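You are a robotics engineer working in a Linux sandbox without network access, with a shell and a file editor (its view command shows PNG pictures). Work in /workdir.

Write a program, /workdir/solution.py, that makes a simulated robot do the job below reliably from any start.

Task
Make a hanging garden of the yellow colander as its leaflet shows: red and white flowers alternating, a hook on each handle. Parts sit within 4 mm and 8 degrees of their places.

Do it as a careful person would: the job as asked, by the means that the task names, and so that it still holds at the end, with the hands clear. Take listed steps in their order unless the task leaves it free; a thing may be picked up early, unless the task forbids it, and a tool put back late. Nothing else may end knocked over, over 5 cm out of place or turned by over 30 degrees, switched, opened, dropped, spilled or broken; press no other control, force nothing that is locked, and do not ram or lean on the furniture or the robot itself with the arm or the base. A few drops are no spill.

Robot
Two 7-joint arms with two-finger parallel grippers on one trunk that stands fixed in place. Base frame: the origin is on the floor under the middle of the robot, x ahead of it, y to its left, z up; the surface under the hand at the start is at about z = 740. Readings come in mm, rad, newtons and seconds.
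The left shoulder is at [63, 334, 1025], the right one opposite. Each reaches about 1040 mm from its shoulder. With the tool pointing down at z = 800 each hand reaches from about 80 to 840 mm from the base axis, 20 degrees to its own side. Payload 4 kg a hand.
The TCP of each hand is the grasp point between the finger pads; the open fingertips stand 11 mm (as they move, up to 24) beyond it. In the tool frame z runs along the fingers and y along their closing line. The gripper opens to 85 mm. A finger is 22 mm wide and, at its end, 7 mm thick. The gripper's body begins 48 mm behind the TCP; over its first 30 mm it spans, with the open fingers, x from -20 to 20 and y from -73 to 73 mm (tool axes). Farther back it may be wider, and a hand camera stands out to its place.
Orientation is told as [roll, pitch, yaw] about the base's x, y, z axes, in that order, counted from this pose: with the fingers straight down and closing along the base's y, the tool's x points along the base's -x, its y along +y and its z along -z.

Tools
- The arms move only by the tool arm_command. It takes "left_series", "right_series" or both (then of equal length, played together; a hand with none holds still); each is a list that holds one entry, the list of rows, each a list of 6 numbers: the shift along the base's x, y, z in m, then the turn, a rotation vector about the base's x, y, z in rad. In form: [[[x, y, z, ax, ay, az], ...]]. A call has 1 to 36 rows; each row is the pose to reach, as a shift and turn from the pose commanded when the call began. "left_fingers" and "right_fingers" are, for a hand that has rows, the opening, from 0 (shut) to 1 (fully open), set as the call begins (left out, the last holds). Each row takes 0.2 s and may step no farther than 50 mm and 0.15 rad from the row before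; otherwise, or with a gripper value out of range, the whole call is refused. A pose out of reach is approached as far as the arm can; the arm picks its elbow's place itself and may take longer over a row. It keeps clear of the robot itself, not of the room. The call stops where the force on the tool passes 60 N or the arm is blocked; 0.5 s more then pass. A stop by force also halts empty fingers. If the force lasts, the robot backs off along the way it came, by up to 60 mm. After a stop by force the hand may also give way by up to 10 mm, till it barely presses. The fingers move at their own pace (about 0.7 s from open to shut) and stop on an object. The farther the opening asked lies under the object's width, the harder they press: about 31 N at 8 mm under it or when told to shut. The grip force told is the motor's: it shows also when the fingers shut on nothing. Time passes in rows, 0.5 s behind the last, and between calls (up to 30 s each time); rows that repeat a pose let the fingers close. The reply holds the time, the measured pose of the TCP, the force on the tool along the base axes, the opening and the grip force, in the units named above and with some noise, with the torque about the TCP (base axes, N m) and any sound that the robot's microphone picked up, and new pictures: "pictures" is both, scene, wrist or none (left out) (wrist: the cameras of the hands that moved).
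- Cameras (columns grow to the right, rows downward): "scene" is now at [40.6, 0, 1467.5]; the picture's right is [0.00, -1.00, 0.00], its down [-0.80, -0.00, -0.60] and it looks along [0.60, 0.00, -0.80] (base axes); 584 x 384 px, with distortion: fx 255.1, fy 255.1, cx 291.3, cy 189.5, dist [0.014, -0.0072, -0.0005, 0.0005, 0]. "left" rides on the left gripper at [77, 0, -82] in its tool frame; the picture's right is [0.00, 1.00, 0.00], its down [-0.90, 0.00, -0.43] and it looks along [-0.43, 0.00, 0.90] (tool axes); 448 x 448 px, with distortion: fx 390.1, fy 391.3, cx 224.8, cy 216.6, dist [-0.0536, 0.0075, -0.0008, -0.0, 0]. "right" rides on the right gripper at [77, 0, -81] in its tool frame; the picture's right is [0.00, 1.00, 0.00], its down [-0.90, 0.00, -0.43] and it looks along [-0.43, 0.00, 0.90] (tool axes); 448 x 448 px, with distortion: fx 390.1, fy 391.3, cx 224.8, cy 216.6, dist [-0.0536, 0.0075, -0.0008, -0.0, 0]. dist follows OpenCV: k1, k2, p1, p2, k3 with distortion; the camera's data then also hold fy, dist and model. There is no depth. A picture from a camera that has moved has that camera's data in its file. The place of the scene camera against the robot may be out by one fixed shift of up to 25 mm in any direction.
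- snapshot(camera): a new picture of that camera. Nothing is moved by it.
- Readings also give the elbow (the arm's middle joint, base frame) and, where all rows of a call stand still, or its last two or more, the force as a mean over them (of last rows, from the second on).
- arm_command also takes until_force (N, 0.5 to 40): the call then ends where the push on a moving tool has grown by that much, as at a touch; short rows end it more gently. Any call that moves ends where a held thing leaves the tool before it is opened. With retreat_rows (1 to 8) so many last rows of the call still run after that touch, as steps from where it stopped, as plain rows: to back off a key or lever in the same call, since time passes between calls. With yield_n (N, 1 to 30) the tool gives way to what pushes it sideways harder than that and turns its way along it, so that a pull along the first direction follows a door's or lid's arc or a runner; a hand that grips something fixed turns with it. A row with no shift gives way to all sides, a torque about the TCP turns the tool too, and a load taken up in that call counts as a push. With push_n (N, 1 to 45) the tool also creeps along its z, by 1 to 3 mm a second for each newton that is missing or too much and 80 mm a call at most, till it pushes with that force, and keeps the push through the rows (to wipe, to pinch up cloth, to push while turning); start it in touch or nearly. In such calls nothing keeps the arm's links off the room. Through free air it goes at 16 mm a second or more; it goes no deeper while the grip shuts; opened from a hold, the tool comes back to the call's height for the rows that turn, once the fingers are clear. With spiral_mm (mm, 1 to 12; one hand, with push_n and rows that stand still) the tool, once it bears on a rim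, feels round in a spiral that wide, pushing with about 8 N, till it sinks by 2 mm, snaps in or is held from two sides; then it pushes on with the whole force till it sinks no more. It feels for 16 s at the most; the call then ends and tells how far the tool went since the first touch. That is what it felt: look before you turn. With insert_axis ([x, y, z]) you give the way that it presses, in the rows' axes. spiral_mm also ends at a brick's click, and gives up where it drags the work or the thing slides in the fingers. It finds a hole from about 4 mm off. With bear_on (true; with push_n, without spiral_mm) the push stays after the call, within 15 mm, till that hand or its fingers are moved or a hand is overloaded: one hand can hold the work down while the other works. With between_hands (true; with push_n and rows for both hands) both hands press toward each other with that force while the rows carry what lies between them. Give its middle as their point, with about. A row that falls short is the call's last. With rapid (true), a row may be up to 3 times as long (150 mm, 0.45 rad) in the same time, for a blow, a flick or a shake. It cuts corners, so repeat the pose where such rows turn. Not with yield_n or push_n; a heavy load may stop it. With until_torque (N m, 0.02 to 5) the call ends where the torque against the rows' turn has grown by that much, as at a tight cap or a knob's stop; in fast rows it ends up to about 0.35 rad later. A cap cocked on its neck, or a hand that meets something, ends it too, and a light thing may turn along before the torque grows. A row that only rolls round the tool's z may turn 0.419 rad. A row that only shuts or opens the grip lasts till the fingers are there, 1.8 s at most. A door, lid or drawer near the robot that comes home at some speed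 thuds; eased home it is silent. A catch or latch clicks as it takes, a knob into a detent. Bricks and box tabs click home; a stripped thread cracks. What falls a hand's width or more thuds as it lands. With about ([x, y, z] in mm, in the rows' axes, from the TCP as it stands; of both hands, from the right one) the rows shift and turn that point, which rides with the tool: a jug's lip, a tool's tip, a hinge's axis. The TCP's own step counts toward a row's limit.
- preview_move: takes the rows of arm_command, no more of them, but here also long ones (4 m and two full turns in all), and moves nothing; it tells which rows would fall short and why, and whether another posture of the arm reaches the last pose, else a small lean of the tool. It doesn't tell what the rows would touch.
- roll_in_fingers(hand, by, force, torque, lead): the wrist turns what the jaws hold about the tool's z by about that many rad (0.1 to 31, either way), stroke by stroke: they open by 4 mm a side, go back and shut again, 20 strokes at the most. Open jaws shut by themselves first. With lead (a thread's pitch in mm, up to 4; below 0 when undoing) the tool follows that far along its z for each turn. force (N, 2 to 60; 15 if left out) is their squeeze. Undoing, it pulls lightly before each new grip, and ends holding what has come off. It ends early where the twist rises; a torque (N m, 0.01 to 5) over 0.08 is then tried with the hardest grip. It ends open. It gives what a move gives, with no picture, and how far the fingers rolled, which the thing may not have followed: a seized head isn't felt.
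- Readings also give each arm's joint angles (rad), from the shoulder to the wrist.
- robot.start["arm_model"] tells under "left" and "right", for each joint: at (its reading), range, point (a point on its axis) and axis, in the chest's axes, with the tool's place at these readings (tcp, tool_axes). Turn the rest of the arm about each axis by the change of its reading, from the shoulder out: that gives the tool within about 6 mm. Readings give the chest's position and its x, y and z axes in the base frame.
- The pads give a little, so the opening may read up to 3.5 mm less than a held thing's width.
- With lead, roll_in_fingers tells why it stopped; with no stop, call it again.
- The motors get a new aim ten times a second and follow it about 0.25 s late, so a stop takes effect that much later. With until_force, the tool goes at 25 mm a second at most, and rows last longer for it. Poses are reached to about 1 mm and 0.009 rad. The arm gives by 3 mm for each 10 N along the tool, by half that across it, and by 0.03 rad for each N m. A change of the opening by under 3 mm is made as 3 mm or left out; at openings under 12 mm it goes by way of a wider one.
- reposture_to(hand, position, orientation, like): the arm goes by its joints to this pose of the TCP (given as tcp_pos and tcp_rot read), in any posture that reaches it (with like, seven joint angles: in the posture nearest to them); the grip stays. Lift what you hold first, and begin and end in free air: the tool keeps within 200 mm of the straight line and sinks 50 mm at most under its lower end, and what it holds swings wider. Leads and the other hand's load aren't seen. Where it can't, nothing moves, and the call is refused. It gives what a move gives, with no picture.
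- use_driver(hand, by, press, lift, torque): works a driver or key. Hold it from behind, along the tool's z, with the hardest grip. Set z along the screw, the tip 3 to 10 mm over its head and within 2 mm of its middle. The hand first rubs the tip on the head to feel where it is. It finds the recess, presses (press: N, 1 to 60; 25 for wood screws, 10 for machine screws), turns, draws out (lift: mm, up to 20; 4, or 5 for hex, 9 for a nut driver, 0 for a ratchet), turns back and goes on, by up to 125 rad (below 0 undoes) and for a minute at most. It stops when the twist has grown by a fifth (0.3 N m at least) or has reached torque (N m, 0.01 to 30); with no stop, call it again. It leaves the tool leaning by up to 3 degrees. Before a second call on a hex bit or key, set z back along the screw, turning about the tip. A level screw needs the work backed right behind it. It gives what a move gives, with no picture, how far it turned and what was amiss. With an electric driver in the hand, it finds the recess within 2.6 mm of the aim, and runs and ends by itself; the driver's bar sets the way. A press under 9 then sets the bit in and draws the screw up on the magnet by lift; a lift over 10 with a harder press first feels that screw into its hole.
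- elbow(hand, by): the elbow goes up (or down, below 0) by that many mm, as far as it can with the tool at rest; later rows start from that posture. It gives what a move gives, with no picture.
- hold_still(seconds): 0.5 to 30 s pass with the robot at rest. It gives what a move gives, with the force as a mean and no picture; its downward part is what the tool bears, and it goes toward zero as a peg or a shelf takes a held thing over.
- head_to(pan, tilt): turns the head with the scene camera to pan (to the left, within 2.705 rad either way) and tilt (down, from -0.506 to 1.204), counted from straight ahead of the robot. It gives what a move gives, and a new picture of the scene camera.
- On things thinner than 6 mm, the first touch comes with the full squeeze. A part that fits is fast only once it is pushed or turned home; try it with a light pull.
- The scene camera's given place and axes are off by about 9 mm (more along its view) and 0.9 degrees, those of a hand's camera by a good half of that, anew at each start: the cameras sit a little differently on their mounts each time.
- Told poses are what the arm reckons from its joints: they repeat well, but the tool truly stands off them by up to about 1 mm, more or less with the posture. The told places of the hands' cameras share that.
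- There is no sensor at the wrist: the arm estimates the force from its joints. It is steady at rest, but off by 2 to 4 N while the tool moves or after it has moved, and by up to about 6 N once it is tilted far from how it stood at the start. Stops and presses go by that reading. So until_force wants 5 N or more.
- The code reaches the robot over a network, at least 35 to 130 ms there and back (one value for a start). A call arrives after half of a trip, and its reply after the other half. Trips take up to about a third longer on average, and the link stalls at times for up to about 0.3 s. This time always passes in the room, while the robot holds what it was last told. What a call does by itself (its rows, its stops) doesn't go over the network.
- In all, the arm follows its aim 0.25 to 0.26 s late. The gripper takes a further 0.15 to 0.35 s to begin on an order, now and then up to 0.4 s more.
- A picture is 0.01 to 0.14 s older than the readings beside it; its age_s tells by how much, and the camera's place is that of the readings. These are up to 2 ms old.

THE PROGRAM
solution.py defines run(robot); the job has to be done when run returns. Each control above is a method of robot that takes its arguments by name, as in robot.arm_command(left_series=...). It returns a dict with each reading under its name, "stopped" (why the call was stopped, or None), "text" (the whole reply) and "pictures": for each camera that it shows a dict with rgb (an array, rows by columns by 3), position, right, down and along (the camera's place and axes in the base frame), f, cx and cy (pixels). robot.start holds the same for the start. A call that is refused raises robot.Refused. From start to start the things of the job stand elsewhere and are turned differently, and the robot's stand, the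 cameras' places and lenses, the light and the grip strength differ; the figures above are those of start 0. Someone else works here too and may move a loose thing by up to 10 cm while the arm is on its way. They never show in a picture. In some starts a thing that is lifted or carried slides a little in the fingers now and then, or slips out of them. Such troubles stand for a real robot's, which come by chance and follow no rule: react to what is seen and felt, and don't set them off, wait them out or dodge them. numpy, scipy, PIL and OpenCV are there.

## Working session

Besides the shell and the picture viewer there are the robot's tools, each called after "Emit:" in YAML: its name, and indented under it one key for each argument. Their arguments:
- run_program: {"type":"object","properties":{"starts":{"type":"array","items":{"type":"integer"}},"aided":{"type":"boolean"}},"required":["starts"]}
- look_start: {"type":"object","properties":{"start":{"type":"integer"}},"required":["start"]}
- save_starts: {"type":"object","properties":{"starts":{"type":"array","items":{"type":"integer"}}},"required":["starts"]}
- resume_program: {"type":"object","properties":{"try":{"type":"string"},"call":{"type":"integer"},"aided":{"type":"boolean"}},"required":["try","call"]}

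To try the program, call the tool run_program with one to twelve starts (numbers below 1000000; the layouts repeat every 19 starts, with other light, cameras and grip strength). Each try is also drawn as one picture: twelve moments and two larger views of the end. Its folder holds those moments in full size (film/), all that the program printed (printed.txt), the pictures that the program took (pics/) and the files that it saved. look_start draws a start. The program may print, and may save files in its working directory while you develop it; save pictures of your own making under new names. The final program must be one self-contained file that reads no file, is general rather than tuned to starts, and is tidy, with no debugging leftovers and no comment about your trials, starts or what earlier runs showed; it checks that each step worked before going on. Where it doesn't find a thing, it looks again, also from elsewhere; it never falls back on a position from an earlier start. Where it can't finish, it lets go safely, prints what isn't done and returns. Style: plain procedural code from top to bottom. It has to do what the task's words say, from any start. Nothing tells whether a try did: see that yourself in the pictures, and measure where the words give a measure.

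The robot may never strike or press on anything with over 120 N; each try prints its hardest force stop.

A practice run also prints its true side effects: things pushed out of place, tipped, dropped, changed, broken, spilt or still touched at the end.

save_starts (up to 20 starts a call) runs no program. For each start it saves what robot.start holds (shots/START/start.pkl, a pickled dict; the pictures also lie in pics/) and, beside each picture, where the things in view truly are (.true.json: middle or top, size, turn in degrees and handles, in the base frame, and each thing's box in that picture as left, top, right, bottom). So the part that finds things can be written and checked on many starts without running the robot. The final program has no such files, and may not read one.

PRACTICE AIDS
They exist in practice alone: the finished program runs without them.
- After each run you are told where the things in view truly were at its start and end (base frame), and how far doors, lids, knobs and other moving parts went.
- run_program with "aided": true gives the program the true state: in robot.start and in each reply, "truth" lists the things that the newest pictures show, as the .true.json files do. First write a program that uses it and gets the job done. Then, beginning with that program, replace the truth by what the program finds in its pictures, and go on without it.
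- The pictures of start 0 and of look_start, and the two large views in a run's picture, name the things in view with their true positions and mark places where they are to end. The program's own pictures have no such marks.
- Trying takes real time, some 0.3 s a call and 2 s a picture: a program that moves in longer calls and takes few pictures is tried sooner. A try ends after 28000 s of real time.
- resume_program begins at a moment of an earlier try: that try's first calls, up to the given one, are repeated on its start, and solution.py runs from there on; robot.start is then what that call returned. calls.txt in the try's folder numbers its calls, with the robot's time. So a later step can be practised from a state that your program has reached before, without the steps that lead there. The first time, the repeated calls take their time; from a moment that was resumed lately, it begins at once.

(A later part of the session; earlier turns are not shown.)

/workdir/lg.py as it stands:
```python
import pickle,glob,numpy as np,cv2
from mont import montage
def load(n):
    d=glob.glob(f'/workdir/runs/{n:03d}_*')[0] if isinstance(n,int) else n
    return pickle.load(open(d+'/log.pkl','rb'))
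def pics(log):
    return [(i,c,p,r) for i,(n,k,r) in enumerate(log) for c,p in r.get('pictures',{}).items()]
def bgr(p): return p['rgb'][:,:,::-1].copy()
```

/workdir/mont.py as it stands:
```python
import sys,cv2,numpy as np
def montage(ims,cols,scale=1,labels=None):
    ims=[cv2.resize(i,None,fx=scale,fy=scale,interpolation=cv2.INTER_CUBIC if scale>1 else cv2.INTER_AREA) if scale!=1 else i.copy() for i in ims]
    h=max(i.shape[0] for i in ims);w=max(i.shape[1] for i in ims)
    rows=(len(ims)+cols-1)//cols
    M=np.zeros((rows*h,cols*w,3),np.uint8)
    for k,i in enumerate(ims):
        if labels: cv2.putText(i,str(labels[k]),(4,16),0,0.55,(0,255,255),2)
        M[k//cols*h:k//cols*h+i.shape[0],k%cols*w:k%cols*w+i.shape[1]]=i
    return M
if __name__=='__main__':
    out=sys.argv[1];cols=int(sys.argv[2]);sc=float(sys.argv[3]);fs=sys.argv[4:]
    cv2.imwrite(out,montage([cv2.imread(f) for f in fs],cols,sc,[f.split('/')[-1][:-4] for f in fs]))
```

Emit:
run_program:
  starts: [95,96,97,98,99,100,101,102,103,104]

```text
start 95: the program ran to its end; ended at 100 s after 59 calls; force stops 0; side effects: none; picture: runs/011_start95/film.png
truly, at the start (base frame, mm): yellow colander middle [560.0, 18.0, 805.0], turned -88.0 degrees; blue cup stopper middle [830.0, 306.0, 756.0], turned 171.0 degrees; cork pot disc middle [450.0, 331.0, 751.0], turned 163.0 degrees; clay watering cup middle [900.0, 300.0, 780.0], turned 84.0 degrees; round drain pad middle [749.0, 377.0, 750.0], turned -85.0 degrees; white flower plug middle [686.0, -425.0, 788.0], turned -122.0 degrees; red flower plug middle [356.0, -323.0, 788.0], turned -10.0 degrees; little clay pot middle [471.0, -536.0, 767.0], turned -153.0 degrees; white flower plug middle [493.0,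 -325.0, 788.0], turned -171.0 degrees; little clay pot middle [586.0, -457.0, 767.0], turned 166.0 degrees; red flower plug middle [524.0, -229.0, 788.0], turned -61.0 degrees; little clay pot middle [601.0, -273.0, 767.0], turned -90.0 degrees; large steel hook middle [748.0, -278.0, 770.0], turned -72.0 degrees; little clay pot middle [628.0, -188.0, 767.0], turned 120.0 degrees; red flower plug middle [747.0, -12.0, 788.0], turned 85.0 degrees; little clay pot middle [574.0, -369.0, 767.0], turned 85.0 degrees
truly, at the end (base frame, mm): yellow colander middle [560.0, 18.0, 805.0], turned -88.0 degrees; blue cup stopper middle [830.0, 306.0, 756.0], turned 171.0 degrees; cork pot disc middle [450.0, 331.0, 751.0], turned 163.0 degrees; clay watering cup middle [900.0, 300.0, 780.0], turned 84.0 degrees; round drain pad middle [749.0, 377.0, 750.0], turned -85.0 degrees; white flower plug middle [686.0, -425.0, 788.0], turned -122.0 degrees; red flower plug middle [356.0, -323.0, 788.0], turned -10.0 degrees; little clay pot middle [471.0, -536.0, 767.0], turned -153.0 degrees; white flower plug middle [493.0, -325.0, 788.0], turned -171.0 degrees; little clay pot middle [586.0, -457.0, 767.0], turned 166.0 degrees; red flower plug middle [524.0, -229.0, 788.0], turned -61.0 degrees; little clay pot middle [601.0, -273.0, 767.0], turned -90.0 degrees; little clay pot middle [628.0, -188.0, 767.0], turned 120.0 degrees; red flower plug middle [747.0, -12.0, 788.0], turned 85.0 degrees; little clay pot middle [574.0, -369.0, 767.0], turned 85.0 degrees; little clay pot middle [402.0, -178.0, 767.0], turned 92.0 degrees
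[575.36233683  10.41229537 740.        ]
right (array([559.0649665 ,  16.84966639, 739.62105315]), np.float64(0.5512165133339658), array([-0.98172816, -0.58318111,  1.90960363, -0.0067848 , -0.00340323,
        0.00991238]), np.float64(0.38548893921457517), [133, 133, 132, 130, 126, 133])
430 -70 [397.9, -69.5, 1153.1] [76.9, -321.0, 1444.7]
760 -70 [703.0, -70.0, 1149.6] [285.1, -219.2, 1363.1]
780 -340 [701.9, -340.2, 1147.6] [224.9, -347.0, 1411.0]
780 -560 [660.0, -407.2, 1105.5] [216.9, -246.9, 1405.9]
440 -580 [425.5, -386.0, 1106.7] [134.0, -250.0, 1431.1]
430 -330 [397.8, -330.2, 1152.9] [8.0, -505.1, 1404.1]
left (array([558.9579444 ,  18.18893978, 739.11215237]), np.float64(0.572211773601912), array([ 2.69332199e+00,  5.60763253e+00,  8.76519359e-01, -6.95436293e-03,
       -9.74828244e-05, -1.45344510e-02]), np.float64(0.2164048864101834), [133, 132, 127, 132, 126, 130])
470 150 [437.5, 149.9, 1152.2] [6.0, 243.9, 1433.0]
780 170 [722.6, 169.9, 1150.5] [269.0, 154.0, 1345.0]
780 470 [702.6, 470.6, 1147.4] [284.1, 293.0, 1379.0]
470 480 [437.2, 479.7, 1153.3] [6.9, 380.1, 1439.1]

start 96: the program ran to its end; ended at 56 s after 31 calls; force stops 0; side effects: none; picture: runs/011_start96/film.png
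truly, at the start (base frame, mm): yellow colander middle [546.0, 30.0, 805.0], turned -81.0 degrees; cork pot disc middle [528.0, 359.0, 751.0], turned 104.0 degrees; clay watering cup middle [800.0, 346.0, 780.0], turned 60.0 degrees; round drain pad middle [890.0, 322.0, 750.0], turned -141.0 degrees; white flower plug middle [855.0, -311.0, 788.0], turned -58.0 degrees; red flower plug middle [431.0, -419.0, 788.0], turned -167.0 degrees; little clay pot middle [524.0, -199.0, 767.0], turned -85.0 degrees; white flower plug middle [450.0, -294.0, 788.0], turned -71.0 degrees; little clay pot middle [665.0, -516.0, 767.0], turned -43.0 degrees; red flower plug middle [576.0, -558.0, 788.0], turned -39.0 degrees; little clay pot middle [532.0, -311.0, 767.0], turned -78.0 degrees; large steel hook middle [755.0, -295.0, 770.0], turned -92.0 degrees; little clay pot middle [716.0, -184.0, 767.0], turned 51.0 degrees; red flower plug middle [628.0, -204.0, 788.0], turned 127.0 degrees; little clay pot middle [644.0, -294.0, 767.0], turned -97.0 degrees; little clay pot middle [403.0, -202.0, 767.0], turned 1.0 degrees
truly, at the end (base frame, mm): yellow colander middle [546.0, 30.0, 805.0], turned -81.0 degrees; cork pot disc middle [528.0, 359.0, 751.0], turned 104.0 degrees; clay watering cup middle [800.0, 346.0, 780.0], turned 60.0 degrees; round drain pad middle [890.0, 322.0, 750.0], turned -141.0 degrees; white flower plug middle [855.0, -311.0, 788.0], turned -58.0 degrees; red flower plug middle [431.0, -419.0, 788.0], turned -167.0 degrees; little clay pot middle [524.0, -199.0, 767.0], turned -85.0 degrees; white flower plug middle [450.0, -294.0, 788.0], turned -71.0 degrees; little clay pot middle [665.0, -516.0, 767.0], turned -43.0 degrees; red flower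 plug middle [576.0, -558.0, 788.0], turned -39.0 degrees; little clay pot middle [532.0, -311.0, 767.0], turned -78.0 degrees; large steel hook middle [755.0, -295.0, 770.0], turned -92.0 degrees; little clay pot middle [716.0, -184.0, 767.0], turned 51.0 degrees; red flower plug middle [628.0, -204.0, 788.0], turned 127.0 degrees; little clay pot middle [644.0, -294.0, 767.0], turned -97.0 degrees; little clay pot middle [403.0, -202.0, 767.0], turned 1.0 degrees
[575.3805438   19.36345852 740.        ]
right (array([545.59577292,  29.46340765, 739.27160177]), np.float64(0.6741662365427011), array([ 0.36449352,  0.38152544,  0.72380872, -0.00148417,  0.00564075,
        0.01203193]), np.float64(0.22197681056382823), [133, 133, 128, 124, 121, 131])
430 -70 [397.7, -69.9, 1152.9] [72.0, -317.0, 1444.8]
760 -70 [702.7, -70.5, 1149.8] [271.9, -193.9, 1362.1]
780 -340 [702.3, -340.0, 1147.7] [226.3, -314.1, 1411.2]
780 -560 [659.5, -407.1, 1105.9] [214.1, -190.0, 1391.2]
440 -580 [426.0, -386.3, 1106.2] [111.9, -176.1, 1413.0]
Traceback (most recent call last):
  File "solution.py", line 330, in run
    try: _run(REC)
         ~~~~^^^^^
  File "solution.py", line 308, in run
    view(hand,t,520,h-outward(hand,t),l)
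    ~~~~^^^^^^^^^^^^^^^^^^^^^^^^^^^^^^^^
  File "solution.py", line 151, in view
    raise RuntimeError("the %s arm was stopped on its way" % hand)
RuntimeError: the right arm was stopped on its way

start 97: the program ran to its end; ended at 98 s after 59 calls; force stops 0; side effects: none; picture: runs/011_start97/film.png
truly, at the start (base frame, mm): yellow colander middle [566.0, 83.0, 805.0], turned 4.0 degrees; blue cup stopper middle [671.0, 316.0, 756.0], turned -89.0 degrees; cork pot disc middle [499.0, 370.0, 751.0], turned 2.0 degrees; clay watering cup middle [888.0, 319.0, 780.0], turned -108.0 degrees; round drain pad middle [827.0, 526.0, 750.0], turned -179.0 degrees; white flower plug middle [654.0, -339.0, 788.0], turned 137.0 degrees; red flower plug middle [548.0, -366.0, 788.0], turned -162.0 degrees; little clay pot middle [600.0, -166.0, 767.0], turned -17.0 degrees; white flower plug middle [353.0, -61.0, 788.0], turned -79.0 degrees; little clay pot middle [345.0, -216.0, 767.0], turned -48.0 degrees; red flower plug middle [820.0, -426.0, 788.0], turned -103.0 degrees; little clay pot middle [451.0, -268.0, 767.0], turned -153.0 degrees; large steel hook middle [731.0, -251.0, 770.0], turned -81.0 degrees; little clay pot middle [699.0, -151.0, 767.0], turned -114.0 degrees; red flower plug middle [594.0, -257.0, 788.0], turned 113.0 degrees; little clay pot middle [847.0, -266.0, 767.0], turned 129.0 degrees
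truly, at the end (base frame, mm): yellow colander middle [566.0, 83.0, 805.0], turned 4.0 degrees; blue cup stopper middle [671.0, 316.0, 756.0], turned -89.0 degrees; cork pot disc middle [499.0, 370.0, 751.0], turned 2.0 degrees; clay watering cup middle [888.0, 319.0, 780.0], turned -108.0 degrees; round drain pad middle [827.0, 526.0, 750.0], turned -179.0 degrees; white flower plug middle [654.0, -339.0, 788.0], turned 137.0 degrees; red flower plug middle [548.0, -366.0, 788.0], turned -162.0 degrees; little clay pot middle [600.0, -166.0, 767.0], turned -17.0 degrees; white flower plug middle [353.0, -61.0, 788.0], turned -79.0 degrees; little clay pot middle [345.0, -216.0, 767.0], turned -48.0 degrees; red flower plug middle [820.0, -426.0, 788.0], turned -103.0 degrees; little clay pot middle [451.0, -268.0, 767.0], turned -153.0 degrees; large steel hook middle [731.0, -251.0, 770.0], turned -81.0 degrees; little clay pot middle [699.0, -151.0, 767.0], turned -114.0 degrees; red flower plug middle [594.0, -257.0, 788.0], turned 113.0 degrees; little clay pot middle [847.0, -266.0, 767.0], turned 129.0 degrees
[604.59931389 105.12325613 740.        ]
right (array([566.81555715,  83.69918526, 739.92848877]), np.float64(0.06938552768080797), array([ 4.84469272e+00, -1.07216530e+00,  1.94089401e+00,  6.94165039e-03,
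       -5.90877261e-03,  3.72804111e-03]), np.float64(0.27401781325985), [133, 122, 128, 131, 120, 125])
430 -70 [397.5, -69.8, 1151.8] [83.0, -323.9, 1444.9]
760 -70 [703.2, -69.6, 1150.4] [299.0, -240.8, 1358.9]
780 -340 [701.8, -341.0, 1148.1] [227.9, -379.0, 1408.1]
780 -560 [659.8, -407.0, 1105.7] [223.8, -289.2, 1410.0]
440 -580 [426.3, -386.7, 1106.1] [149.9, -280.1, 1433.2]
430 -330 [397.4, -329.2, 1152.9] [-32.8, -427.8, 1422.9]
left (array([566.53066869,  82.87367442, 738.74560456]), np.float64(0.08772176563616547), array([-1.16455573e+00, -7.35675732e+00,  1.94546029e+00,  2.69546202e-03,
        3.31689776e-03, -3.15750328e-03]), np.float64(0.2904214563298524), [133, 133, 115, 119, 125, 121])
470 150 [437.9, 149.6, 1152.8] [97.2, 384.1, 1440.8]
780 170 [722.7, 170.2, 1150.3] [269.1, 168.1, 1351.9]
780 470 [702.2, 470.6, 1147.4] [276.1, 302.0, 1385.0]
470 480 [437.3, 479.3, 1153.3] [13.1, 365.8, 1441.0]

start 98: the program ran to its end; ended at 96 s after 59 calls; force stops 0; side effects: none; picture: runs/011_start98/film.png
truly, at the start (base frame, mm): yellow colander middle [584.0, 60.0, 805.0], turned -90.0 degrees; blue cup stopper middle [747.0, 543.0, 756.0], turned 10.0 degrees; cork pot disc middle [495.0, 392.0, 751.0], turned -92.0 degrees; clay watering cup middle [753.0, 194.0, 780.0], turned -154.0 degrees; round drain pad middle [758.0, 391.0, 750.0], turned 127.0 degrees; white flower plug middle [412.0, -71.0, 788.0], turned -26.0 degrees; red flower plug middle [836.0, -376.0, 788.0], turned -171.0 degrees; little clay pot middle [565.0, -260.0, 767.0], turned -111.0 degrees; white flower plug middle [524.0, -347.0, 788.0], turned -3.0 degrees; little clay pot middle [891.0, -234.0, 767.0], turned 70.0 degrees; red flower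 plug middle [681.0, -148.0, 788.0], turned 117.0 degrees; little clay pot middle [327.0, 18.0, 767.0], turned 76.0 degrees; large steel hook middle [766.0, -207.0, 770.0], turned -98.0 degrees; little clay pot middle [646.0, -473.0, 767.0], turned -149.0 degrees; red flower plug middle [794.0, -479.0, 788.0], turned 99.0 degrees; little clay pot middle [679.0, -223.0, 767.0], turned -89.0 degrees
truly, at the end (base frame, mm): yellow colander middle [584.0, 60.0, 805.0], turned -90.0 degrees; blue cup stopper middle [747.0, 543.0, 756.0], turned 10.0 degrees; cork pot disc middle [495.0, 392.0, 751.0], turned -92.0 degrees; clay watering cup middle [753.0, 194.0, 780.0], turned -154.0 degrees; round drain pad middle [758.0, 391.0, 750.0], turned 127.0 degrees; white flower plug middle [412.0, -71.0, 788.0], turned -26.0 degrees; red flower plug middle [836.0, -376.0, 788.0], turned -171.0 degrees; little clay pot middle [565.0, -260.0, 767.0], turned -111.0 degrees; white flower plug middle [524.0, -347.0, 788.0], turned -3.0 degrees; little clay pot middle [891.0, -234.0, 767.0], turned 70.0 degrees; red flower plug middle [681.0, -148.0, 788.0], turned 117.0 degrees; little clay pot middle [327.0, 18.0, 767.0], turned 76.0 degrees; large steel hook middle [766.0, -207.0, 770.0], turned -98.0 degrees; little clay pot middle [646.0, -473.0, 767.0], turned -149.0 degrees; red flower plug middle [794.0, -479.0, 788.0], turned 99.0 degrees; little clay pot middle [679.0, -223.0, 767.0], turned -89.0 degrees
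[585.94613788  66.10783482 740.        ]
right (array([584.03195624,  59.75787544, 739.89246237]), np.float64(0.5187584277440838), array([ 2.23610509e+00,  1.07141375e-01, -8.57085227e+00, -8.04605885e-03,
        4.39927956e-03,  1.09744960e-02]), np.float64(0.18196734307245804), [106, 133, 129, 132, 133])
430 -70 [397.6, -69.9, 1153.1] [71.0, -316.0, 1445.2]
760 -70 [702.9, -69.3, 1150.7] [268.8, -180.9, 1358.2]
780 -340 [702.5, -340.8, 1146.8] [228.2, -300.9, 1408.9]
780 -560 [659.0, -407.3, 1105.4] [213.0, -169.9, 1382.9]
440 -580 [426.3, -385.8, 1106.5] [106.0, -123.1, 1389.2]
430 -330 [398.0, -330.0, 1153.1] [-35.9, -242.2, 1425.1]
left (array([583.47619969,  60.2020977 , 738.4328296 ]), np.float64(0.5167587964069569), array([ 2.40500282e+00, -1.60013244e+00, -1.88251229e+00, -2.98530773e-03,
        5.51138521e-03,  1.65027086e-03]), np.float64(0.26284795225430746), [123, 133, 130, 131, 130, 133])
470 150 [437.9, 149.8, 1152.6] [71.1, 356.8, 1444.9]
780 170 [723.1, 169.9, 1149.9] [269.0, 178.0, 1357.0]
780 470 [702.1, 470.3, 1147.9] [271.0, 308.0, 1388.1]
470 480 [437.5, 479.7, 1152.5] [17.1, 354.9, 1443.0]

start 99: the program ran to its end; ended at 93 s after 59 calls; force stops 0; side effects: none; picture: runs/011_start99/film.png
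truly, at the start (base frame, mm): yellow colander middle [503.0, 137.0, 805.0], turned -179.0 degrees; blue cup stopper middle [867.0, 507.0, 756.0], turned 99.0 degrees; cork pot disc middle [482.0, 464.0, 751.0], turned 138.0 degrees; clay watering cup middle [895.0, 424.0, 780.0], turned 180.0 degrees; round drain pad middle [737.0, 363.0, 750.0], turned -17.0 degrees; white flower plug middle [725.0, -354.0, 788.0], turned -50.0 degrees; red flower plug middle [557.0, -187.0, 788.0], turned -177.0 degrees; little clay pot middle [433.0, -306.0, 767.0], turned -142.0 degrees; white flower plug middle [537.0, -299.0, 788.0], turned -84.0 degrees; little clay pot middle [526.0, -416.0, 767.0], turned -167.0 degrees; red flower plug middle [676.0, -83.0, 788.0], turned -119.0 degrees; little clay pot middle [644.0, -219.0, 767.0], turned -94.0 degrees; large steel hook middle [758.0, -135.0, 770.0], turned -95.0 degrees; little clay pot middle [716.0, 44.0, 767.0], turned 17.0 degrees; red flower plug middle [872.0, -149.0, 788.0], turned 175.0 degrees; little clay pot middle [620.0, -320.0, 767.0], turned 151.0 degrees
truly, at the end (base frame, mm): yellow colander middle [503.0, 137.0, 805.0], turned -179.0 degrees; blue cup stopper middle [867.0, 507.0, 756.0], turned 99.0 degrees; cork pot disc middle [482.0, 464.0, 751.0], turned 138.0 degrees; clay watering cup middle [895.0, 424.0, 780.0], turned 180.0 degrees; round drain pad middle [737.0, 363.0, 750.0], turned -17.0 degrees; white flower plug middle [725.0, -354.0, 788.0], turned -50.0 degrees; red flower plug middle [557.0, -187.0, 788.0], turned -177.0 degrees; little clay pot middle [433.0, -306.0, 767.0], turned -142.0 degrees; white flower plug middle [537.0, -299.0, 788.0], turned -84.0 degrees;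 little clay pot middle [526.0, -416.0, 767.0], turned -167.0 degrees; red flower plug middle [676.0, -83.0, 788.0], turned -119.0 degrees; little clay pot middle [644.0, -219.0, 767.0], turned -94.0 degrees; little clay pot middle [716.0, 44.0, 767.0], turned 17.0 degrees; red flower plug middle [872.0, -149.0, 788.0], turned 175.0 degrees; little clay pot middle [620.0, -320.0, 767.0], turned 151.0 degrees; little clay pot middle [535.0, -76.0, 767.0], turned -98.0 degrees
[521.13058506 143.21616214 740.        ]
right (array([503.40644342, 137.04553683, 740.87430052]), np.float64(0.027479164240164687), array([ 1.92877080e+00, -2.82791507e+00, -4.82220684e-01,  3.86343270e-03,
        1.37631473e-03, -1.28676051e-02]), np.float64(0.22069146933442169), [133, 132, 126, 132, 123, 129])
430 -70 [398.5, -69.9, 1152.7] [67.1, -310.0, 1445.0]
760 -70 [702.6, -70.5, 1150.5] [260.2, -158.0, 1353.1]
780 -340 [702.3, -340.2, 1147.3] [232.9, -269.1, 1404.0]
780 -560 [659.2, -406.8, 1106.4] [222.0, -117.0, 1350.0]
440 -580 [426.1, -386.0, 1105.3] [120.0, -30.1, 1314.0]
430 -330 [397.7, -330.9, 1153.0] [-31.0, -228.0, 1423.0]
left (array([503.21019768, 137.22676932, 738.62747748]), np.float64(0.022886269831276288), array([ 6.33710958e-01, -5.03896600e+00, -2.60683800e+00,  2.42999290e-03,
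        7.77487909e-03, -6.51594188e-03]), np.float64(0.19893887588975354), [133, 132, 124, 132, 124, 129])
470 150 [437.3, 150.0, 1153.1] [147.0, 421.0, 1425.9]
780 170 [722.9, 170.7, 1149.9] [350.1, 370.1, 1326.9]
780 470 [702.0, 470.0, 1147.3] [250.0, 557.1, 1324.1]
470 480 [437.5, 479.7, 1153.0] [19.9, 587.2, 1356.2]

start 100: the program ran to its end; ended at 98 s after 59 calls; force stops 0; side effects: none; picture: runs/011_start100/film.png
truly, at the start (base frame, mm): yellow colander middle [421.0, -19.0, 805.0], turned -3.0 degrees; blue cup stopper middle [681.0, 296.0, 756.0], turned -110.0 degrees; cork pot disc middle [504.0, 354.0, 751.0], turned 5.0 degrees; clay watering cup middle [624.0, 157.0, 780.0], turned 135.0 degrees; round drain pad middle [865.0, 215.0, 750.0], turned 43.0 degrees; white flower plug middle [647.0, -284.0, 788.0], turned -68.0 degrees; red flower plug middle [601.0, -386.0, 788.0], turned -35.0 degrees; little clay pot middle [519.0, -333.0, 767.0], turned -79.0 degrees; white flower plug middle [489.0, -438.0, 788.0], turned 178.0 degrees; little clay pot middle [913.0, -345.0, 767.0], turned 95.0 degrees; red flower plug middle [666.0, -494.0, 788.0], turned 70.0 degrees; little clay pot middle [601.0, -201.0, 767.0], turned -111.0 degrees; large steel hook middle [756.0, -259.0, 770.0], turned -86.0 degrees; little clay pot middle [747.0, -144.0, 767.0], turned -108.0 degrees; red flower plug middle [779.0, -477.0, 788.0], turned -54.0 degrees; little clay pot middle [420.0, -264.0, 767.0], turned -166.0 degrees
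truly, at the end (base frame, mm): yellow colander middle [421.0, -19.0, 805.0], turned -3.0 degrees; blue cup stopper middle [681.0, 296.0, 756.0], turned -110.0 degrees; cork pot disc middle [504.0, 354.0, 751.0], turned 5.0 degrees; clay watering cup middle [624.0, 157.0, 780.0], turned 135.0 degrees; round drain pad middle [865.0, 215.0, 750.0], turned 43.0 degrees; white flower plug middle [647.0, -284.0, 788.0], turned -68.0 degrees; red flower plug middle [601.0, -386.0, 788.0], turned -35.0 degrees; little clay pot middle [519.0, -333.0, 767.0], turned -79.0 degrees; white flower plug middle [489.0, -438.0, 788.0], turned 178.0 degrees; little clay pot middle [913.0, -345.0, 767.0], turned 95.0 degrees; red flower plug middle [666.0, -494.0, 788.0], turned 70.0 degrees; little clay pot middle [601.0, -201.0, 767.0], turned -111.0 degrees; large steel hook middle [756.0, -259.0, 770.0], turned -86.0 degrees; little clay pot middle [747.0, -144.0, 767.0], turned -108.0 degrees; red flower plug middle [779.0, -477.0, 788.0], turned -54.0 degrees; little clay pot middle [420.0, -264.0, 767.0], turned -166.0 degrees
[451.36285614 -20.37626087 740.        ]
right (array([421.90851914, -18.33005834, 739.976913  ]), np.float64(1.0167081548612202), array([-3.0749772 ,  0.20046293,  1.74807559, -0.00339689,  0.00772715,
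       -0.0122238 ]), np.float64(0.4447337955370519), [133, 130, 120, 130, 126, 126])
430 -70 [398.5, -69.9, 1152.7] [26.9, -272.9, 1441.0]
760 -70 [702.4, -70.0, 1150.3] [256.9, -126.0, 1336.1]
780 -340 [701.8, -340.3, 1147.2] [243.9, -234.0, 1391.1]
780 -560 [659.5, -407.9, 1105.9] [239.9, -72.2, 1304.9]
440 -580 [426.3, -385.8, 1105.8] [155.0, 17.9, 1242.0]
430 -330 [398.2, -330.2, 1152.9] [-30.0, -225.0, 1423.1]
left (array([420.40536098, -18.80086337, 738.88876358]), np.float64(1.0023180606651039), array([ 4.22708733e+00, -8.52211292e+00, -1.89071995e+00,  4.08727474e-03,
        8.98880423e-03, -1.72283091e-03]), np.float64(0.21391062212588605), [133, 133, 128, 124, 121, 131])
470 150 [437.6, 150.8, 1152.2] [68.1, 354.1, 1445.2]
780 170 [722.9, 169.3, 1151.0] [264.9, 179.9, 1360.1]
780 470 [702.6, 469.9, 1146.8] [271.9, 311.0, 1388.0]
470 480 [437.3, 479.9, 1153.6] [17.9, 349.9, 1443.1]

start 101: the program ran to its end; ended at 94 s after 59 calls; force stops 0; side effects: none; picture: runs/011_start101/film.png
truly, at the start (base frame, mm): yellow colander middle [481.0, 99.0, 805.0], turned 115.0 degrees; blue cup stopper middle [704.0, 38.0, 756.0], turned -156.0 degrees; cork pot disc middle [506.0, 450.0, 751.0], turned 100.0 degrees; clay watering cup middle [737.0, 135.0, 780.0], turned 52.0 degrees; round drain pad middle [713.0, 297.0, 750.0], turned 51.0 degrees; white flower plug middle [756.0, -451.0, 788.0], turned -115.0 degrees; red flower plug middle [391.0, -166.0, 788.0], turned 17.0 degrees; little clay pot middle [511.0, -139.0, 767.0], turned -18.0 degrees; white flower plug middle [440.0, -363.0, 788.0], turned 13.0 degrees; little clay pot middle [680.0, -137.0, 767.0], turned -63.0 degrees; red flower plug middle [551.0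, -430.0, 788.0], turned 172.0 degrees; little clay pot middle [484.0, -281.0, 767.0], turned 154.0 degrees; large steel hook middle [733.0, -232.0, 770.0], turned -80.0 degrees; little clay pot middle [822.0, -234.0, 767.0], turned 90.0 degrees; red flower plug middle [744.0, -47.0, 788.0], turned -8.0 degrees; little clay pot middle [629.0, -357.0, 767.0], turned 82.0 degrees
truly, at the end (base frame, mm): yellow colander middle [481.0, 99.0, 805.0], turned 115.0 degrees; blue cup stopper middle [704.0, 38.0, 756.0], turned -156.0 degrees; cork pot disc middle [506.0, 450.0, 751.0], turned 100.0 degrees; clay watering cup middle [737.0, 135.0, 780.0], turned 52.0 degrees; round drain pad middle [713.0, 297.0, 750.0], turned 51.0 degrees; white flower plug middle [756.0, -451.0, 788.0], turned -115.0 degrees; red flower plug middle [391.0, -166.0, 788.0], turned 17.0 degrees; little clay pot middle [511.0, -139.0, 767.0], turned -18.0 degrees; white flower plug middle [440.0, -363.0, 788.0], turned 13.0 degrees; little clay pot middle [680.0, -137.0, 767.0], turned -63.0 degrees; red flower plug middle [551.0, -430.0, 788.0], turned 172.0 degrees; little clay pot middle [484.0, -281.0, 767.0], turned 154.0 degrees; large steel hook middle [733.0, -232.0, 770.0], turned -80.0 degrees; little clay pot middle [822.0, -234.0, 767.0], turned 90.0 degrees; red flower plug middle [744.0, -47.0, 788.0], turned -8.0 degrees; little clay pot middle [629.0, -357.0, 767.0], turned 82.0 degrees
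[509.16199699  98.47001467 740.        ]
right (array([482.170823  ,  98.64405808, 740.60703817]), np.float64(0.9551347766531704), array([ 2.64160771e+00,  8.14350046e+00, -5.04097418e+00, -2.82179175e-03,
       -3.73816207e-03,  3.64181290e-03]), np.float64(0.32522030579648215), [133, 132, 124, 126, 123, 127])
430 -70 [397.9, -70.1, 1152.3] [68.1, -314.9, 1445.0]
760 -70 [702.8, -69.9, 1150.1] [264.0, -161.1, 1352.0]
780 -340 [702.5, -340.2, 1147.2] [232.9, -278.0, 1405.1]
780 -560 [659.2, -407.0, 1105.7] [218.9, -126.9, 1357.8]
440 -580 [426.2, -386.3, 1106.4] [115.8, -47.1, 1331.0]
430 -330 [397.8, -329.9, 1153.0] [-31.4, -227.2, 1422.7]
left (array([480.78486752,  98.18845793, 738.91186181]), np.float64(0.9600485559056919), array([ 3.66711636e+00, -2.34561470e+00,  6.44577278e+00,  1.12695095e-03,
       -2.64686172e-03, -8.74553522e-03]), np.float64(0.20559024157168623), [133, 130, 119, 131, 126, 127])
470 150 [437.0, 150.7, 1153.0] [131.9, 413.0, 1430.9]
780 170 [723.1, 170.5, 1150.5] [349.0, 366.0, 1329.0]
780 470 [701.8, 469.8, 1146.8] [246.0, 551.1, 1331.0]
470 480 [438.2, 479.4, 1153.8] [22.1, 588.1, 1354.9]

start 102: the program ran to its end; ended at 55 s after 31 calls; force stops 0; side effects: none; picture: runs/011_start102/film.png
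truly, at the start (base frame, mm): yellow colander middle [547.0, 55.0, 805.0], turned -93.0 degrees; cork pot disc middle [490.0, 434.0, 751.0], turned -114.0 degrees; clay watering cup middle [768.0, 336.0, 780.0], turned 55.0 degrees; white flower plug middle [565.0, -351.0, 788.0], turned 18.0 degrees; red flower plug middle [388.0, -291.0, 788.0], turned -176.0 degrees; little clay pot middle [372.0, -155.0, 767.0], turned 156.0 degrees; white flower plug middle [665.0, -511.0, 788.0], turned -90.0 degrees; little clay pot middle [740.0, 22.0, 767.0], turned 65.0 degrees; red flower plug middle [627.0, -256.0, 788.0], turned -140.0 degrees; little clay pot middle [822.0, -319.0, 767.0], turned 43.0 degrees; large steel hook middle [731.0, -266.0, 770.0], turned -104.0 degrees; little clay pot middle [613.0, -162.0, 767.0], turned 91.0 degrees; red flower plug middle [407.0, -452.0, 788.0], turned 122.0 degrees; little clay pot middle [738.0, -147.0, 767.0], turned -103.0 degrees; little clay pot middle [528.0, -175.0, 767.0], turned 152.0 degrees; white flower plug middle [819.0, -417.0, 788.0], turned -149.0 degrees
truly, at the end (base frame, mm): yellow colander middle [547.0, 55.0, 805.0], turned -93.0 degrees; cork pot disc middle [490.0, 434.0, 751.0], turned -114.0 degrees; clay watering cup middle [768.0, 336.0, 780.0], turned 55.0 degrees; round drain pad middle [819.0, 502.0, 750.0], turned -61.0 degrees; white flower plug middle [565.0, -351.0, 788.0], turned 18.0 degrees; red flower plug middle [388.0, -291.0, 788.0], turned -176.0 degrees; little clay pot middle [372.0, -155.0, 767.0], turned 156.0 degrees; white flower plug middle [665.0, -511.0, 788.0], turned -90.0 degrees; little clay pot middle [740.0, 22.0, 767.0], turned 65.0 degrees; red flower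 plug middle [627.0, -256.0, 788.0], turned -140.0 degrees; little clay pot middle [822.0, -319.0, 767.0], turned 43.0 degrees; large steel hook middle [731.0, -266.0, 770.0], turned -104.0 degrees; little clay pot middle [613.0, -162.0, 767.0], turned 91.0 degrees; red flower plug middle [407.0, -452.0, 788.0], turned 122.0 degrees; little clay pot middle [738.0, -147.0, 767.0], turned -103.0 degrees; little clay pot middle [528.0, -175.0, 767.0], turned 152.0 degrees
[554.92258471  70.31724778 740.        ]
right (array([546.94901836,  54.18522807, 739.98811421]), np.float64(0.4779307685351369), array([ 2.62066010e+00, -4.32554637e+00,  4.50721672e+00, -4.71868980e-03,
       -4.48417072e-04,  4.17762024e-03]), np.float64(0.21815541062835483), [114, 133, 130, 129, 129, 133])
430 -70 [397.0, -70.5, 1153.3] [74.9, -319.8, 1445.0]
760 -70 [703.2, -70.3, 1150.5] [280.1, -211.0, 1362.9]
780 -340 [701.9, -339.6, 1146.4] [226.2, -335.1, 1412.1]
780 -560 [659.1, -407.1, 1106.3] [213.8, -231.1, 1403.9]
440 -580 [426.4, -387.0, 1106.5] [129.0, -236.1, 1428.8]
Traceback (most recent call last):
  File "solution.py", line 330, in run
    try: _run(REC)
         ~~~~^^^^^
  File "solution.py", line 308, in run
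    view(hand,t,520,h-outward(hand,t),l)
    ~~~~^^^^^^^^^^^^^^^^^^^^^^^^^^^^^^^^
  File "solution.py", line 151, in view
    raise RuntimeError("the %s arm was stopped on its way" % hand)
RuntimeError: the right arm was stopped on its way

start 103: the program ran to its end; ended at 99 s after 59 calls; force stops 0; side effects: none; picture: runs/011_start103/film.png
truly, at the start (base frame, mm): yellow colander middle [565.0, 90.0, 805.0], turned -92.0 degrees; blue cup stopper middle [752.0, 276.0, 756.0], turned 129.0 degrees; cork pot disc middle [523.0, 412.0, 751.0], turned -21.0 degrees; clay watering cup middle [735.0, 355.0, 780.0], turned 94.0 degrees; round drain pad middle [758.0, 522.0, 750.0], turned -2.0 degrees; white flower plug middle [415.0, -329.0, 788.0], turned -79.0 degrees; red flower plug middle [812.0, -382.0, 788.0], turned 75.0 degrees; little clay pot middle [332.0, -206.0, 767.0], turned -111.0 degrees; white flower plug middle [684.0, -451.0, 788.0], turned -173.0 degrees; little clay pot middle [539.0, -229.0, 767.0], turned -173.0 degrees; red flower plug middle [639.0, -340.0, 788.0], turned -58.0 degrees; little clay pot middle [445.0, -140.0, 767.0], turned -162.0 degrees; large steel hook middle [733.0, -220.0, 770.0], turned -103.0 degrees; little clay pot middle [702.0, -108.0, 767.0], turned 78.0 degrees; red flower plug middle [893.0, -284.0, 788.0], turned -49.0 degrees; little clay pot middle [519.0, -312.0, 767.0], turned 169.0 degrees
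truly, at the end (base frame, mm): yellow colander middle [565.0, 90.0, 805.0], turned -92.0 degrees; blue cup stopper middle [752.0, 276.0, 756.0], turned 129.0 degrees; cork pot disc middle [523.0, 412.0, 751.0], turned -21.0 degrees; clay watering cup middle [735.0, 355.0, 780.0], turned 94.0 degrees; round drain pad middle [758.0, 522.0, 750.0], turned -2.0 degrees; white flower plug middle [415.0, -329.0, 788.0], turned -79.0 degrees; red flower plug middle [812.0, -382.0, 788.0], turned 75.0 degrees; little clay pot middle [332.0, -206.0, 767.0], turned -111.0 degrees; white flower plug middle [684.0, -451.0, 788.0], turned -173.0 degrees; little clay pot middle [539.0, -229.0, 767.0], turned -173.0 degrees; red flower plug middle [639.0, -340.0, 788.0], turned -58.0 degrees; little clay pot middle [445.0, -140.0, 767.0], turned -162.0 degrees; large steel hook middle [733.0, -220.0, 770.0], turned -103.0 degrees; little clay pot middle [702.0, -108.0, 767.0], turned 78.0 degrees; red flower plug middle [893.0, -284.0, 788.0], turned -49.0 degrees; little clay pot middle [519.0, -312.0, 767.0], turned 169.0 degrees
[568.34455693  95.64058111 740.        ]
right (array([565.09860554,  89.95430127, 740.0846309 ]), np.float64(0.48252816588267333), array([-1.90004386e+00, -2.41286314e-02, -8.45346759e-01, -6.94397135e-04,
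       -1.27732644e-03, -3.96867192e-03]), np.float64(0.17511260705806106), [123, 133, 129, 132, 131, 133])
430 -70 [397.4, -70.2, 1153.4] [78.0, -323.2, 1445.2]
760 -70 [703.4, -69.8, 1149.9] [293.0, -228.1, 1359.9]
780 -340 [702.1, -339.7, 1147.9] [226.9, -358.0, 1409.9]
780 -560 [659.7, -408.0, 1105.7] [218.2, -267.3, 1409.0]
440 -580 [425.8, -385.3, 1106.3] [140.9, -264.9, 1433.1]
430 -330 [398.1, -330.6, 1152.4] [-16.0, -468.0, 1415.0]
left (array([565.5263518 ,  89.56972322, 738.29172397]), np.float64(0.47866300372700643), array([-4.20596103e+00, -4.50445496e-01, -3.15490104e+00, -5.14955615e-03,
        6.56376848e-03,  3.62583810e-03]), np.float64(0.22304917505692237), [133, 133, 130, 132, 131, 133])
470 150 [438.4, 149.7, 1152.4] [83.8, 371.9, 1443.1]
780 170 [722.9, 169.4, 1151.1] [269.1, 166.0, 1350.9]
780 470 [702.0, 471.0, 1146.5] [280.1, 300.0, 1382.1]
470 480 [437.4, 479.5, 1153.4] [12.2, 364.0, 1441.9]

start 104: the program ran to its end; ended at 100 s after 59 calls; force stops 0; side effects: none; picture: runs/011_start104/film.png
truly, at the start (base frame, mm): yellow colander middle [510.0, -134.0, 805.0], turned 165.0 degrees; blue cup stopper middle [884.0, 152.0, 756.0], turned 153.0 degrees; cork pot disc middle [478.0, 232.0, 751.0], turned -65.0 degrees; clay watering cup middle [828.0, 326.0, 780.0], turned -173.0 degrees; round drain pad middle [707.0, 273.0, 750.0], turned -86.0 degrees; white flower plug middle [694.0, -576.0, 788.0], turned -95.0 degrees; red flower plug middle [497.0, -471.0, 788.0], turned -44.0 degrees; little clay pot middle [837.0, -508.0, 767.0], turned -78.0 degrees; white flower plug middle [592.0, -560.0, 788.0], turned -80.0 degrees; little clay pot middle [639.0, -341.0, 767.0], turned 96.0 degrees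; red flower plug middle [416.0, -600.0, 788.0], turned -135.0 degrees; little clay pot middle [387.0, -356.0, 767.0], turned 15.0 degrees; large steel hook middle [734.0, -361.0, 770.0], turned -94.0 degrees; little clay pot middle [726.0, -685.0, 767.0], turned -120.0 degrees; red flower plug middle [689.0, -503.0, 788.0], turned -87.0 degrees; little clay pot middle [607.0, -433.0, 767.0], turned 42.0 degrees
truly, at the end (base frame, mm): yellow colander middle [510.0, -134.0, 805.0], turned 165.0 degrees; blue cup stopper middle [884.0, 152.0, 756.0], turned 153.0 degrees; cork pot disc middle [478.0, 232.0, 751.0], turned -65.0 degrees; clay watering cup middle [828.0, 326.0, 780.0], turned -173.0 degrees; round drain pad middle [707.0, 273.0, 750.0], turned -86.0 degrees; white flower plug middle [694.0, -576.0, 788.0], turned -95.0 degrees; red flower plug middle [497.0, -471.0, 788.0], turned -44.0 degrees; little clay pot middle [837.0, -508.0, 767.0], turned -78.0 degrees; white flower plug middle [592.0, -560.0, 788.0], turned -80.0 degrees; little clay pot middle [639.0, -341.0, 767.0], turned 96.0 degrees; red flower plug middle [416.0, -600.0, 788.0], turned -135.0 degrees; little clay pot middle [387.0, -356.0, 767.0], turned 15.0 degrees; little clay pot middle [726.0, -685.0, 767.0], turned -120.0 degrees; red flower plug middle [689.0, -503.0, 788.0], turned -87.0 degrees; little clay pot middle [607.0, -433.0, 767.0], turned 42.0 degrees; little clay pot middle [472.0, -334.0, 767.0], turned -174.0 degrees
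[ 529.45103546 -136.12611066  740.        ]
right (array([ 511.11103498, -133.10982044,  741.20660926]), np.float64(0.7814918689340804), array([-2.61369822e-01, -3.88549679e+00,  7.03253384e+00, -8.79375908e-03,
        2.37610353e-04,  5.18130217e-03]), np.float64(0.5376299965141441), [123, 131, 126, 133, 126, 130])
430 -70 [397.5, -70.1, 1153.0] [96.0, -336.1, 1443.9]
760 -70 [703.0, -69.7, 1149.5] [329.9, -273.0, 1343.0]
780 -340 [702.5, -340.1, 1148.5] [245.0, -444.0, 1385.0]
780 -560 [658.9, -407.3, 1105.4] [242.9, -353.0, 1402.9]
440 -580 [426.2, -386.7, 1105.8] [171.9, -324.0, 1429.9]
430 -330 [397.8, -329.6, 1153.6] [-45.0, -391.0, 1427.9]
left (array([ 510.11953231, -134.36542728,  738.20533632]), np.float64(0.7723785681470694), array([-5.08361420e+00,  1.81758353e+00,  3.04407233e+00, -1.11899149e-02,
        2.13339435e-03,  1.83467256e-02]), np.float64(0.25168659693029305), [133, 132, 125, 130, 124, 128])
470 150 [437.4, 150.5, 1152.1] [67.9, 353.9, 1444.9]
780 170 [723.4, 170.2, 1149.7] [267.8, 181.1, 1358.9]
780 470 [701.7, 470.0, 1148.0] [270.2, 310.9, 1389.0]
470 480 [437.8, 480.2, 1153.1] [17.0, 352.8, 1443.0]
```

```bash
cd /workdir; python - <<'E'
from lg import *
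np.set_printoptions(precision=2,suppress=True,linewidth=200)
for d in ('runs/011_start96','runs/011_start100'):
    log=load(d)
    if d.endswith('96'):
        am=log[0][2]['arm_model']
        for h in ('right','left'):
            print(h,am[h])
    for i,(n,k,r) in enumerate(log[:33]):
        if n=='arm_command' and 'right_series' in k: print(i,len(k['right_series'][0]),r['time_s'],r['right_tcp_pos'],np.array(r['right_tcp_rot']),np.array(r['right_joint angles']),r['right_elbow'],r['stopped'])
    print(log[-1][2]['text'][:600])
E
```

```text
right {'at': [-0.29863, 0.28833, -0.92852, 1.40202, 0.22899, 1.56329, 2.53055], 'range': [[-3.05433, 3.05433], [-2.19911, 2.19911], [-3.05433, 3.05433], [0.03491, 2.53073], [-3.05433, 3.05433], [-2.04204, 2.04204], [-3.05433, 3.05433]], 'point': [[60.0, -330.0, -128.4], [58.4, -335.1, 0.0], [113.7, -358.8, 201.7], [167.4, -371.3, 404.8], [334.5, -246.6, 404.9], [421.1, -185.7, 404.1], [421.0, -185.4, 236.7]], 'axis': [[0.0, 0.0, 1.0], [0.2941, 0.9558, 0.0], [-0.2718, 0.0836, -0.9587], [-0.5575, 0.7984, 0.2277], [-0.819, -0.5738, 0.0069], [-0.5738, 0.819, 0.0008], [0.0, -0.001, 1.0]], 'slides': [False, False, False, False, False, False, False], 'tcp': [421.0, -185.3, 94.6], 'tool_axes': [[-1.0, -0.0002, 0.0], [-0.0002, 1.0, 0.001], [0.0, 0.001, -1.0]]}
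left {'at': [0.24906, 0.34558, -0.38764, 1.35874, 0.12898, 1.46171, 2.51135], 'range': [[-3.05433, 3.05433], [-2.19911, 2.19911], [-3.05433, 3.05433], [0.03491, 2.53073], [-3.05433, 3.05433], [-2.04204, 2.04204], [-3.05433, 3.05433]], 'point': [[60.0, 330.0, -128.4], [61.3, 335.2, 0.0], [132.0, 323.8, 197.9], [197.4, 301.1, 396.7], [361.2, 173.9, 374.9], [446.1, 111.7, 363.4], [446.1, 111.5, 195.9]], 'axis': [[0.0, 0.0, -1.0], [0.2465, 0.9691, 0.0], [0.3283, -0.0835, 0.9409], [0.5729, 0.8095, -0.1281], [0.8033, -0.5857, -0.1085], [0.5891, 0.808, -0.0001], [0.0003, -0.0004, -1.0]], 'slides': [False, False, False, False, False, False, False], 'tcp': [446.1, 111.4, 53.9], 'tool_axes': [[-1.0, -0.0003, -0.0003], [-0.0003, 1.0, -0.0004], [0.0003, -0.0004, -1.0]]}
3 15 11.2 [410.8, -293.0, 1109.2] [ 0.    0.   -1.57] [-0.41  0.13 -0.59  1.54  0.07  1.49  1.39] [103.2, -356.2, 1443.1] None
4 16 15.0 [400.1, -399.9, 1100.2] [-0.   -0.   -3.14] [-0.49  0.1  -0.32  1.59  0.03  1.46  0.18] [91.1, -353.2, 1444.0] None
6 13 19.6 [547.3, 1.7, 1063.3] [-0.    0.44 -2.55] [ 0.2   0.44 -0.61  1.42  0.37  0.93 -0.27] [233.2, -302.1, 1408.0] None
8 14 23.2 [589.5, -11.3, 952.2] [ 0.    0.44 -1.15] [-0.03  1.03 -1.05  0.95  0.42  1.38  1.29] [418.1, -350.1, 1244.8] None
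10 10 25.9 [589.0, 46.7, 933.7] [ 0.    0.05 -2.05] [ 0.39  0.96 -0.64  0.83  0.5   1.42  0.25] [377.9, -206.0, 1271.2] None
12 10 29.0 [496.3, -35.2, 930.4] [ 0.01  0.8  -2.54] [ 0.84  0.36  0.31  2.27  0.38 -0.29 -0.41] [165.1, -220.9, 1417.0] None
14 1 30.0 [496.7, -35.1, 934.7] [ 0.01  0.8  -2.54] [ 0.83  0.35  0.3   2.26  0.39 -0.27 -0.41] [163.0, -225.0, 1419.0] None
15 10 32.6 [597.9, 19.9, 934.3] [-0.01  0.1   3.13] [ 0.61  0.82  0.01  0.98  0.04  1.26 -0.61] [316.1, -159.0, 1312.1] None
17 1 33.6 [598.0, 20.2, 953.2] [0.   0.1  3.14] [ 0.61  0.81  0.02  0.93  0.05  1.31 -0.62] [313.0, -159.2, 1314.3] None
18 10 36.2 [554.3, 45.8, 953.6] [0.   0.44 2.24] [ 1.    0.89  0.38  0.9   0.14  1.43 -1.67] [241.0, -57.1, 1289.0] None
20 2 38.1 [554.7, 45.3, 1000.2] [0.   0.43 2.24] [ 0.99  0.87  0.39  0.79  0.14  1.55 -1.63] [242.2, -63.9, 1296.0] None
21 10 40.9 [397.7, -69.9, 1152.9] [-0.    0.44  3.14] [ 1.11  0.04  0.22  1.57  0.35  1.26 -0.95] [72.0, -317.0, 1444.8] None
23 10 43.8 [702.7, -70.5, 1149.8] [ 0.    0.5  -3.14] [ 0.59  0.64  0.28  0.76  0.02  1.3  -0.4 ] [271.9, -193.9, 1362.1] None
25 9 46.4 [702.3, -340.0, 1147.7] [-0.    0.56 -3.14] [ 0.13  0.4   0.25  1.18 -0.17  1.02  0.13] [226.3, -314.1, 1411.2] None
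27 10 49.2 [659.5, -407.1, 1105.9] [0.   0.85 2.24] [ 0.78  0.51  0.87  1.5   0.41  0.81 -1.19] [214.1, -190.0, 1391.2] None
29 8 51.5 [426.0, -386.3, 1106.2] [0.   0.85 1.65] [ 1.3   0.38  1.16  1.76  0.51  1.34 -1.8 ] [111.9, -176.1, 1413.0] None
31 16 55.6 [405.6, -341.4, 1141.3] [0.02 0.56 2.75] [ 1.83 -0.62  0.75  1.94  0.97  1.65 -1.48] [129.0, -561.1, 1369.9] stopped in row 13 (right hand): the arm was blocked (upper arm on something outside); the commanded pose is now the measured one
time_s: 55.6
left_tcp_pos: [400.4, 399.4, 1100.0]
left_tcp_rot: [0.002, -0.002, -3.14]
left_contact_force: [0.4, 2.1, 0.5]
left_moment: [-0.12, 0.14, -0.32]
left_opening: 85.1
left_gripper_force: 0.0
left_joint angles: [-0.047, 0.08, 0.176, 1.602, -0.016, 1.463, 0.223]
left_elbow: [95.1, 337.2, 1444.0]
right_tcp_pos: [405.6, -341.4, 1141.3]
right_tcp_rot: [0.016, 0.557, 2.754]
right_contact_force: [-0.9, 1.8, -0.1]
right_moment: [-0.11, -0.11, -0.03]
right_opening: 85.1
right_gripper_force: 0.0
right_joint angles: [1.833, -0.62, 0.754, 1.941, 0.97, 1.646, -1.477]
right_elbow: [129.0, -561.1, 1
3 15 10.9 [433.8, -339.5, 1099.6] [ 0.    0.   -1.57] [-0.68  0.22 -0.82  1.51  0.16  1.48  1.42] [124.0, -391.9, 1436.1] None
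4 16 14.7 [399.5, -399.2, 1100.6] [-0.01  0.   -3.14] [-0.67  0.11 -0.52  1.58  0.05  1.46  0.15] [88.9, -361.0, 1443.1] None
6 12 18.9 [425.7, -41.0, 1062.4] [ 0.    0.43 -2.47] [-0.15  0.18 -0.95  1.78  0.26  0.83 -0.22] [128.0, -348.0, 1440.2] None
8 14 22.4 [467.6, -49.8, 953.5] [ 0.    0.45 -1.07] [-0.29  0.9  -1.24  1.49  0.44  1.17  1.19] [369.9, -432.0, 1291.2] None
10 10 25.1 [463.7, 7.9, 933.1] [-0.01  0.05 -1.98] [ 0.26  0.7  -0.75  1.42  0.48  1.17  0.1 ] [321.0, -268.0, 1349.0] None
12 10 28.1 [381.7, -73.2, 930.8] [ 0.    0.75 -2.44] [ 0.48  0.16 -0.18  2.53  0.02 -0.3   0.03] [121.0, -303.9, 1440.1] None
14 1 29.0 [382.9, -73.3, 934.6] [ 0.    0.75 -2.44] [ 0.47  0.15 -0.19  2.52  0.04 -0.27  0.02] [116.9, -307.1, 1441.1] None
15 10 31.9 [473.1, -19.2, 934.9] [ 0.    0.09 -3.08] [ 1.18  0.64  0.84  1.53 -0.47  1.11 -0.2 ] [163.9, -98.9, 1361.0] None
17 1 32.8 [473.7, -19.2, 953.3] [ 0.    0.1  -3.07] [ 1.18  0.61  0.85  1.5  -0.45  1.15 -0.21] [160.0, -106.1, 1367.0] None
18 10 35.3 [428.5, 4.3, 952.4] [-0.01  0.44  2.31] [ 1.64  0.88  1.28  1.49 -0.42  1.24 -1.26] [46.1, -3.1, 1288.7] None
20 2 37.3 [428.0, 4.5, 1000.8] [0.   0.44 2.32] [ 1.64  0.82  1.3   1.39 -0.36  1.36 -1.26] [49.9, -18.0, 1307.1] None
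21 9 39.7 [398.5, -69.9, 1152.7] [-0.    0.44  3.14] [ 2.28  0.14  1.59  1.59  0.15  1.21 -0.74] [26.9, -272.9, 1441.0] None
23 10 42.6 [702.4, -70.0, 1150.3] [-0.    0.5   3.14] [ 0.83  0.73  1.    0.77 -0.55  1.37 -0.17] [256.9, -126.0, 1336.1] None
25 9 45.2 [701.8, -340.3, 1147.2] [0.   0.55 3.14] [ 0.52  0.5   0.97  1.19 -0.61  1.12  0.39] [243.9, -234.0, 1391.1] None
27 10 47.9 [659.5, -407.9, 1105.9] [0.01 0.85 2.25] [ 1.    0.83  1.56  1.51 -0.44  0.82 -0.52] [239.9, -72.2, 1304.9] None
29 8 50.1 [426.3, -385.8, 1105.8] [0.   0.84 1.65] [ 1.34  1.01  1.98  1.76 -0.28  1.26 -0.91] [155.0, 17.9, 1242.0] None
31 16 54.0 [398.2, -330.2, 1152.9] [0.   0.44 3.14] [ 2.41  0.33  2.75  1.84 -0.28  1.2   0.39] [-30.0, -225.0, 1423.1] None
time_s: 97.7
left_tcp_pos: [399.3, 401.2, 1100.3]
left_tcp_rot: [0.005, 0.005, -3.138]
left_contact_force: [1.7, -0.5, -2.2]
left_moment: [0.1, 0.06, 0.17]
left_opening: 85.0
left_gripper_force: 0.1
left_joint angles: [0.113, 0.073, 0.361, 1.613, -0.033, 1.457, 0.248]
left_elbow: [92.9, 332.0, 1444.1]
right_tcp_pos: [399.5, -399.8, 1100.1]
right_tcp_rot: [0.005, 0.004, 3.14]
right_contact_force: [-0.7, -0.5, 1.0]
right_moment: [0.06, -0.08, -0.14]
right_opening: 85.0
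right_gripper_force: 0.1
right_joint angles: [2.286, -0.077, 2.498, 1.621, 0.051, 1.454, 0.204]
right_elbow: [91.0, -340.0, 1445
```

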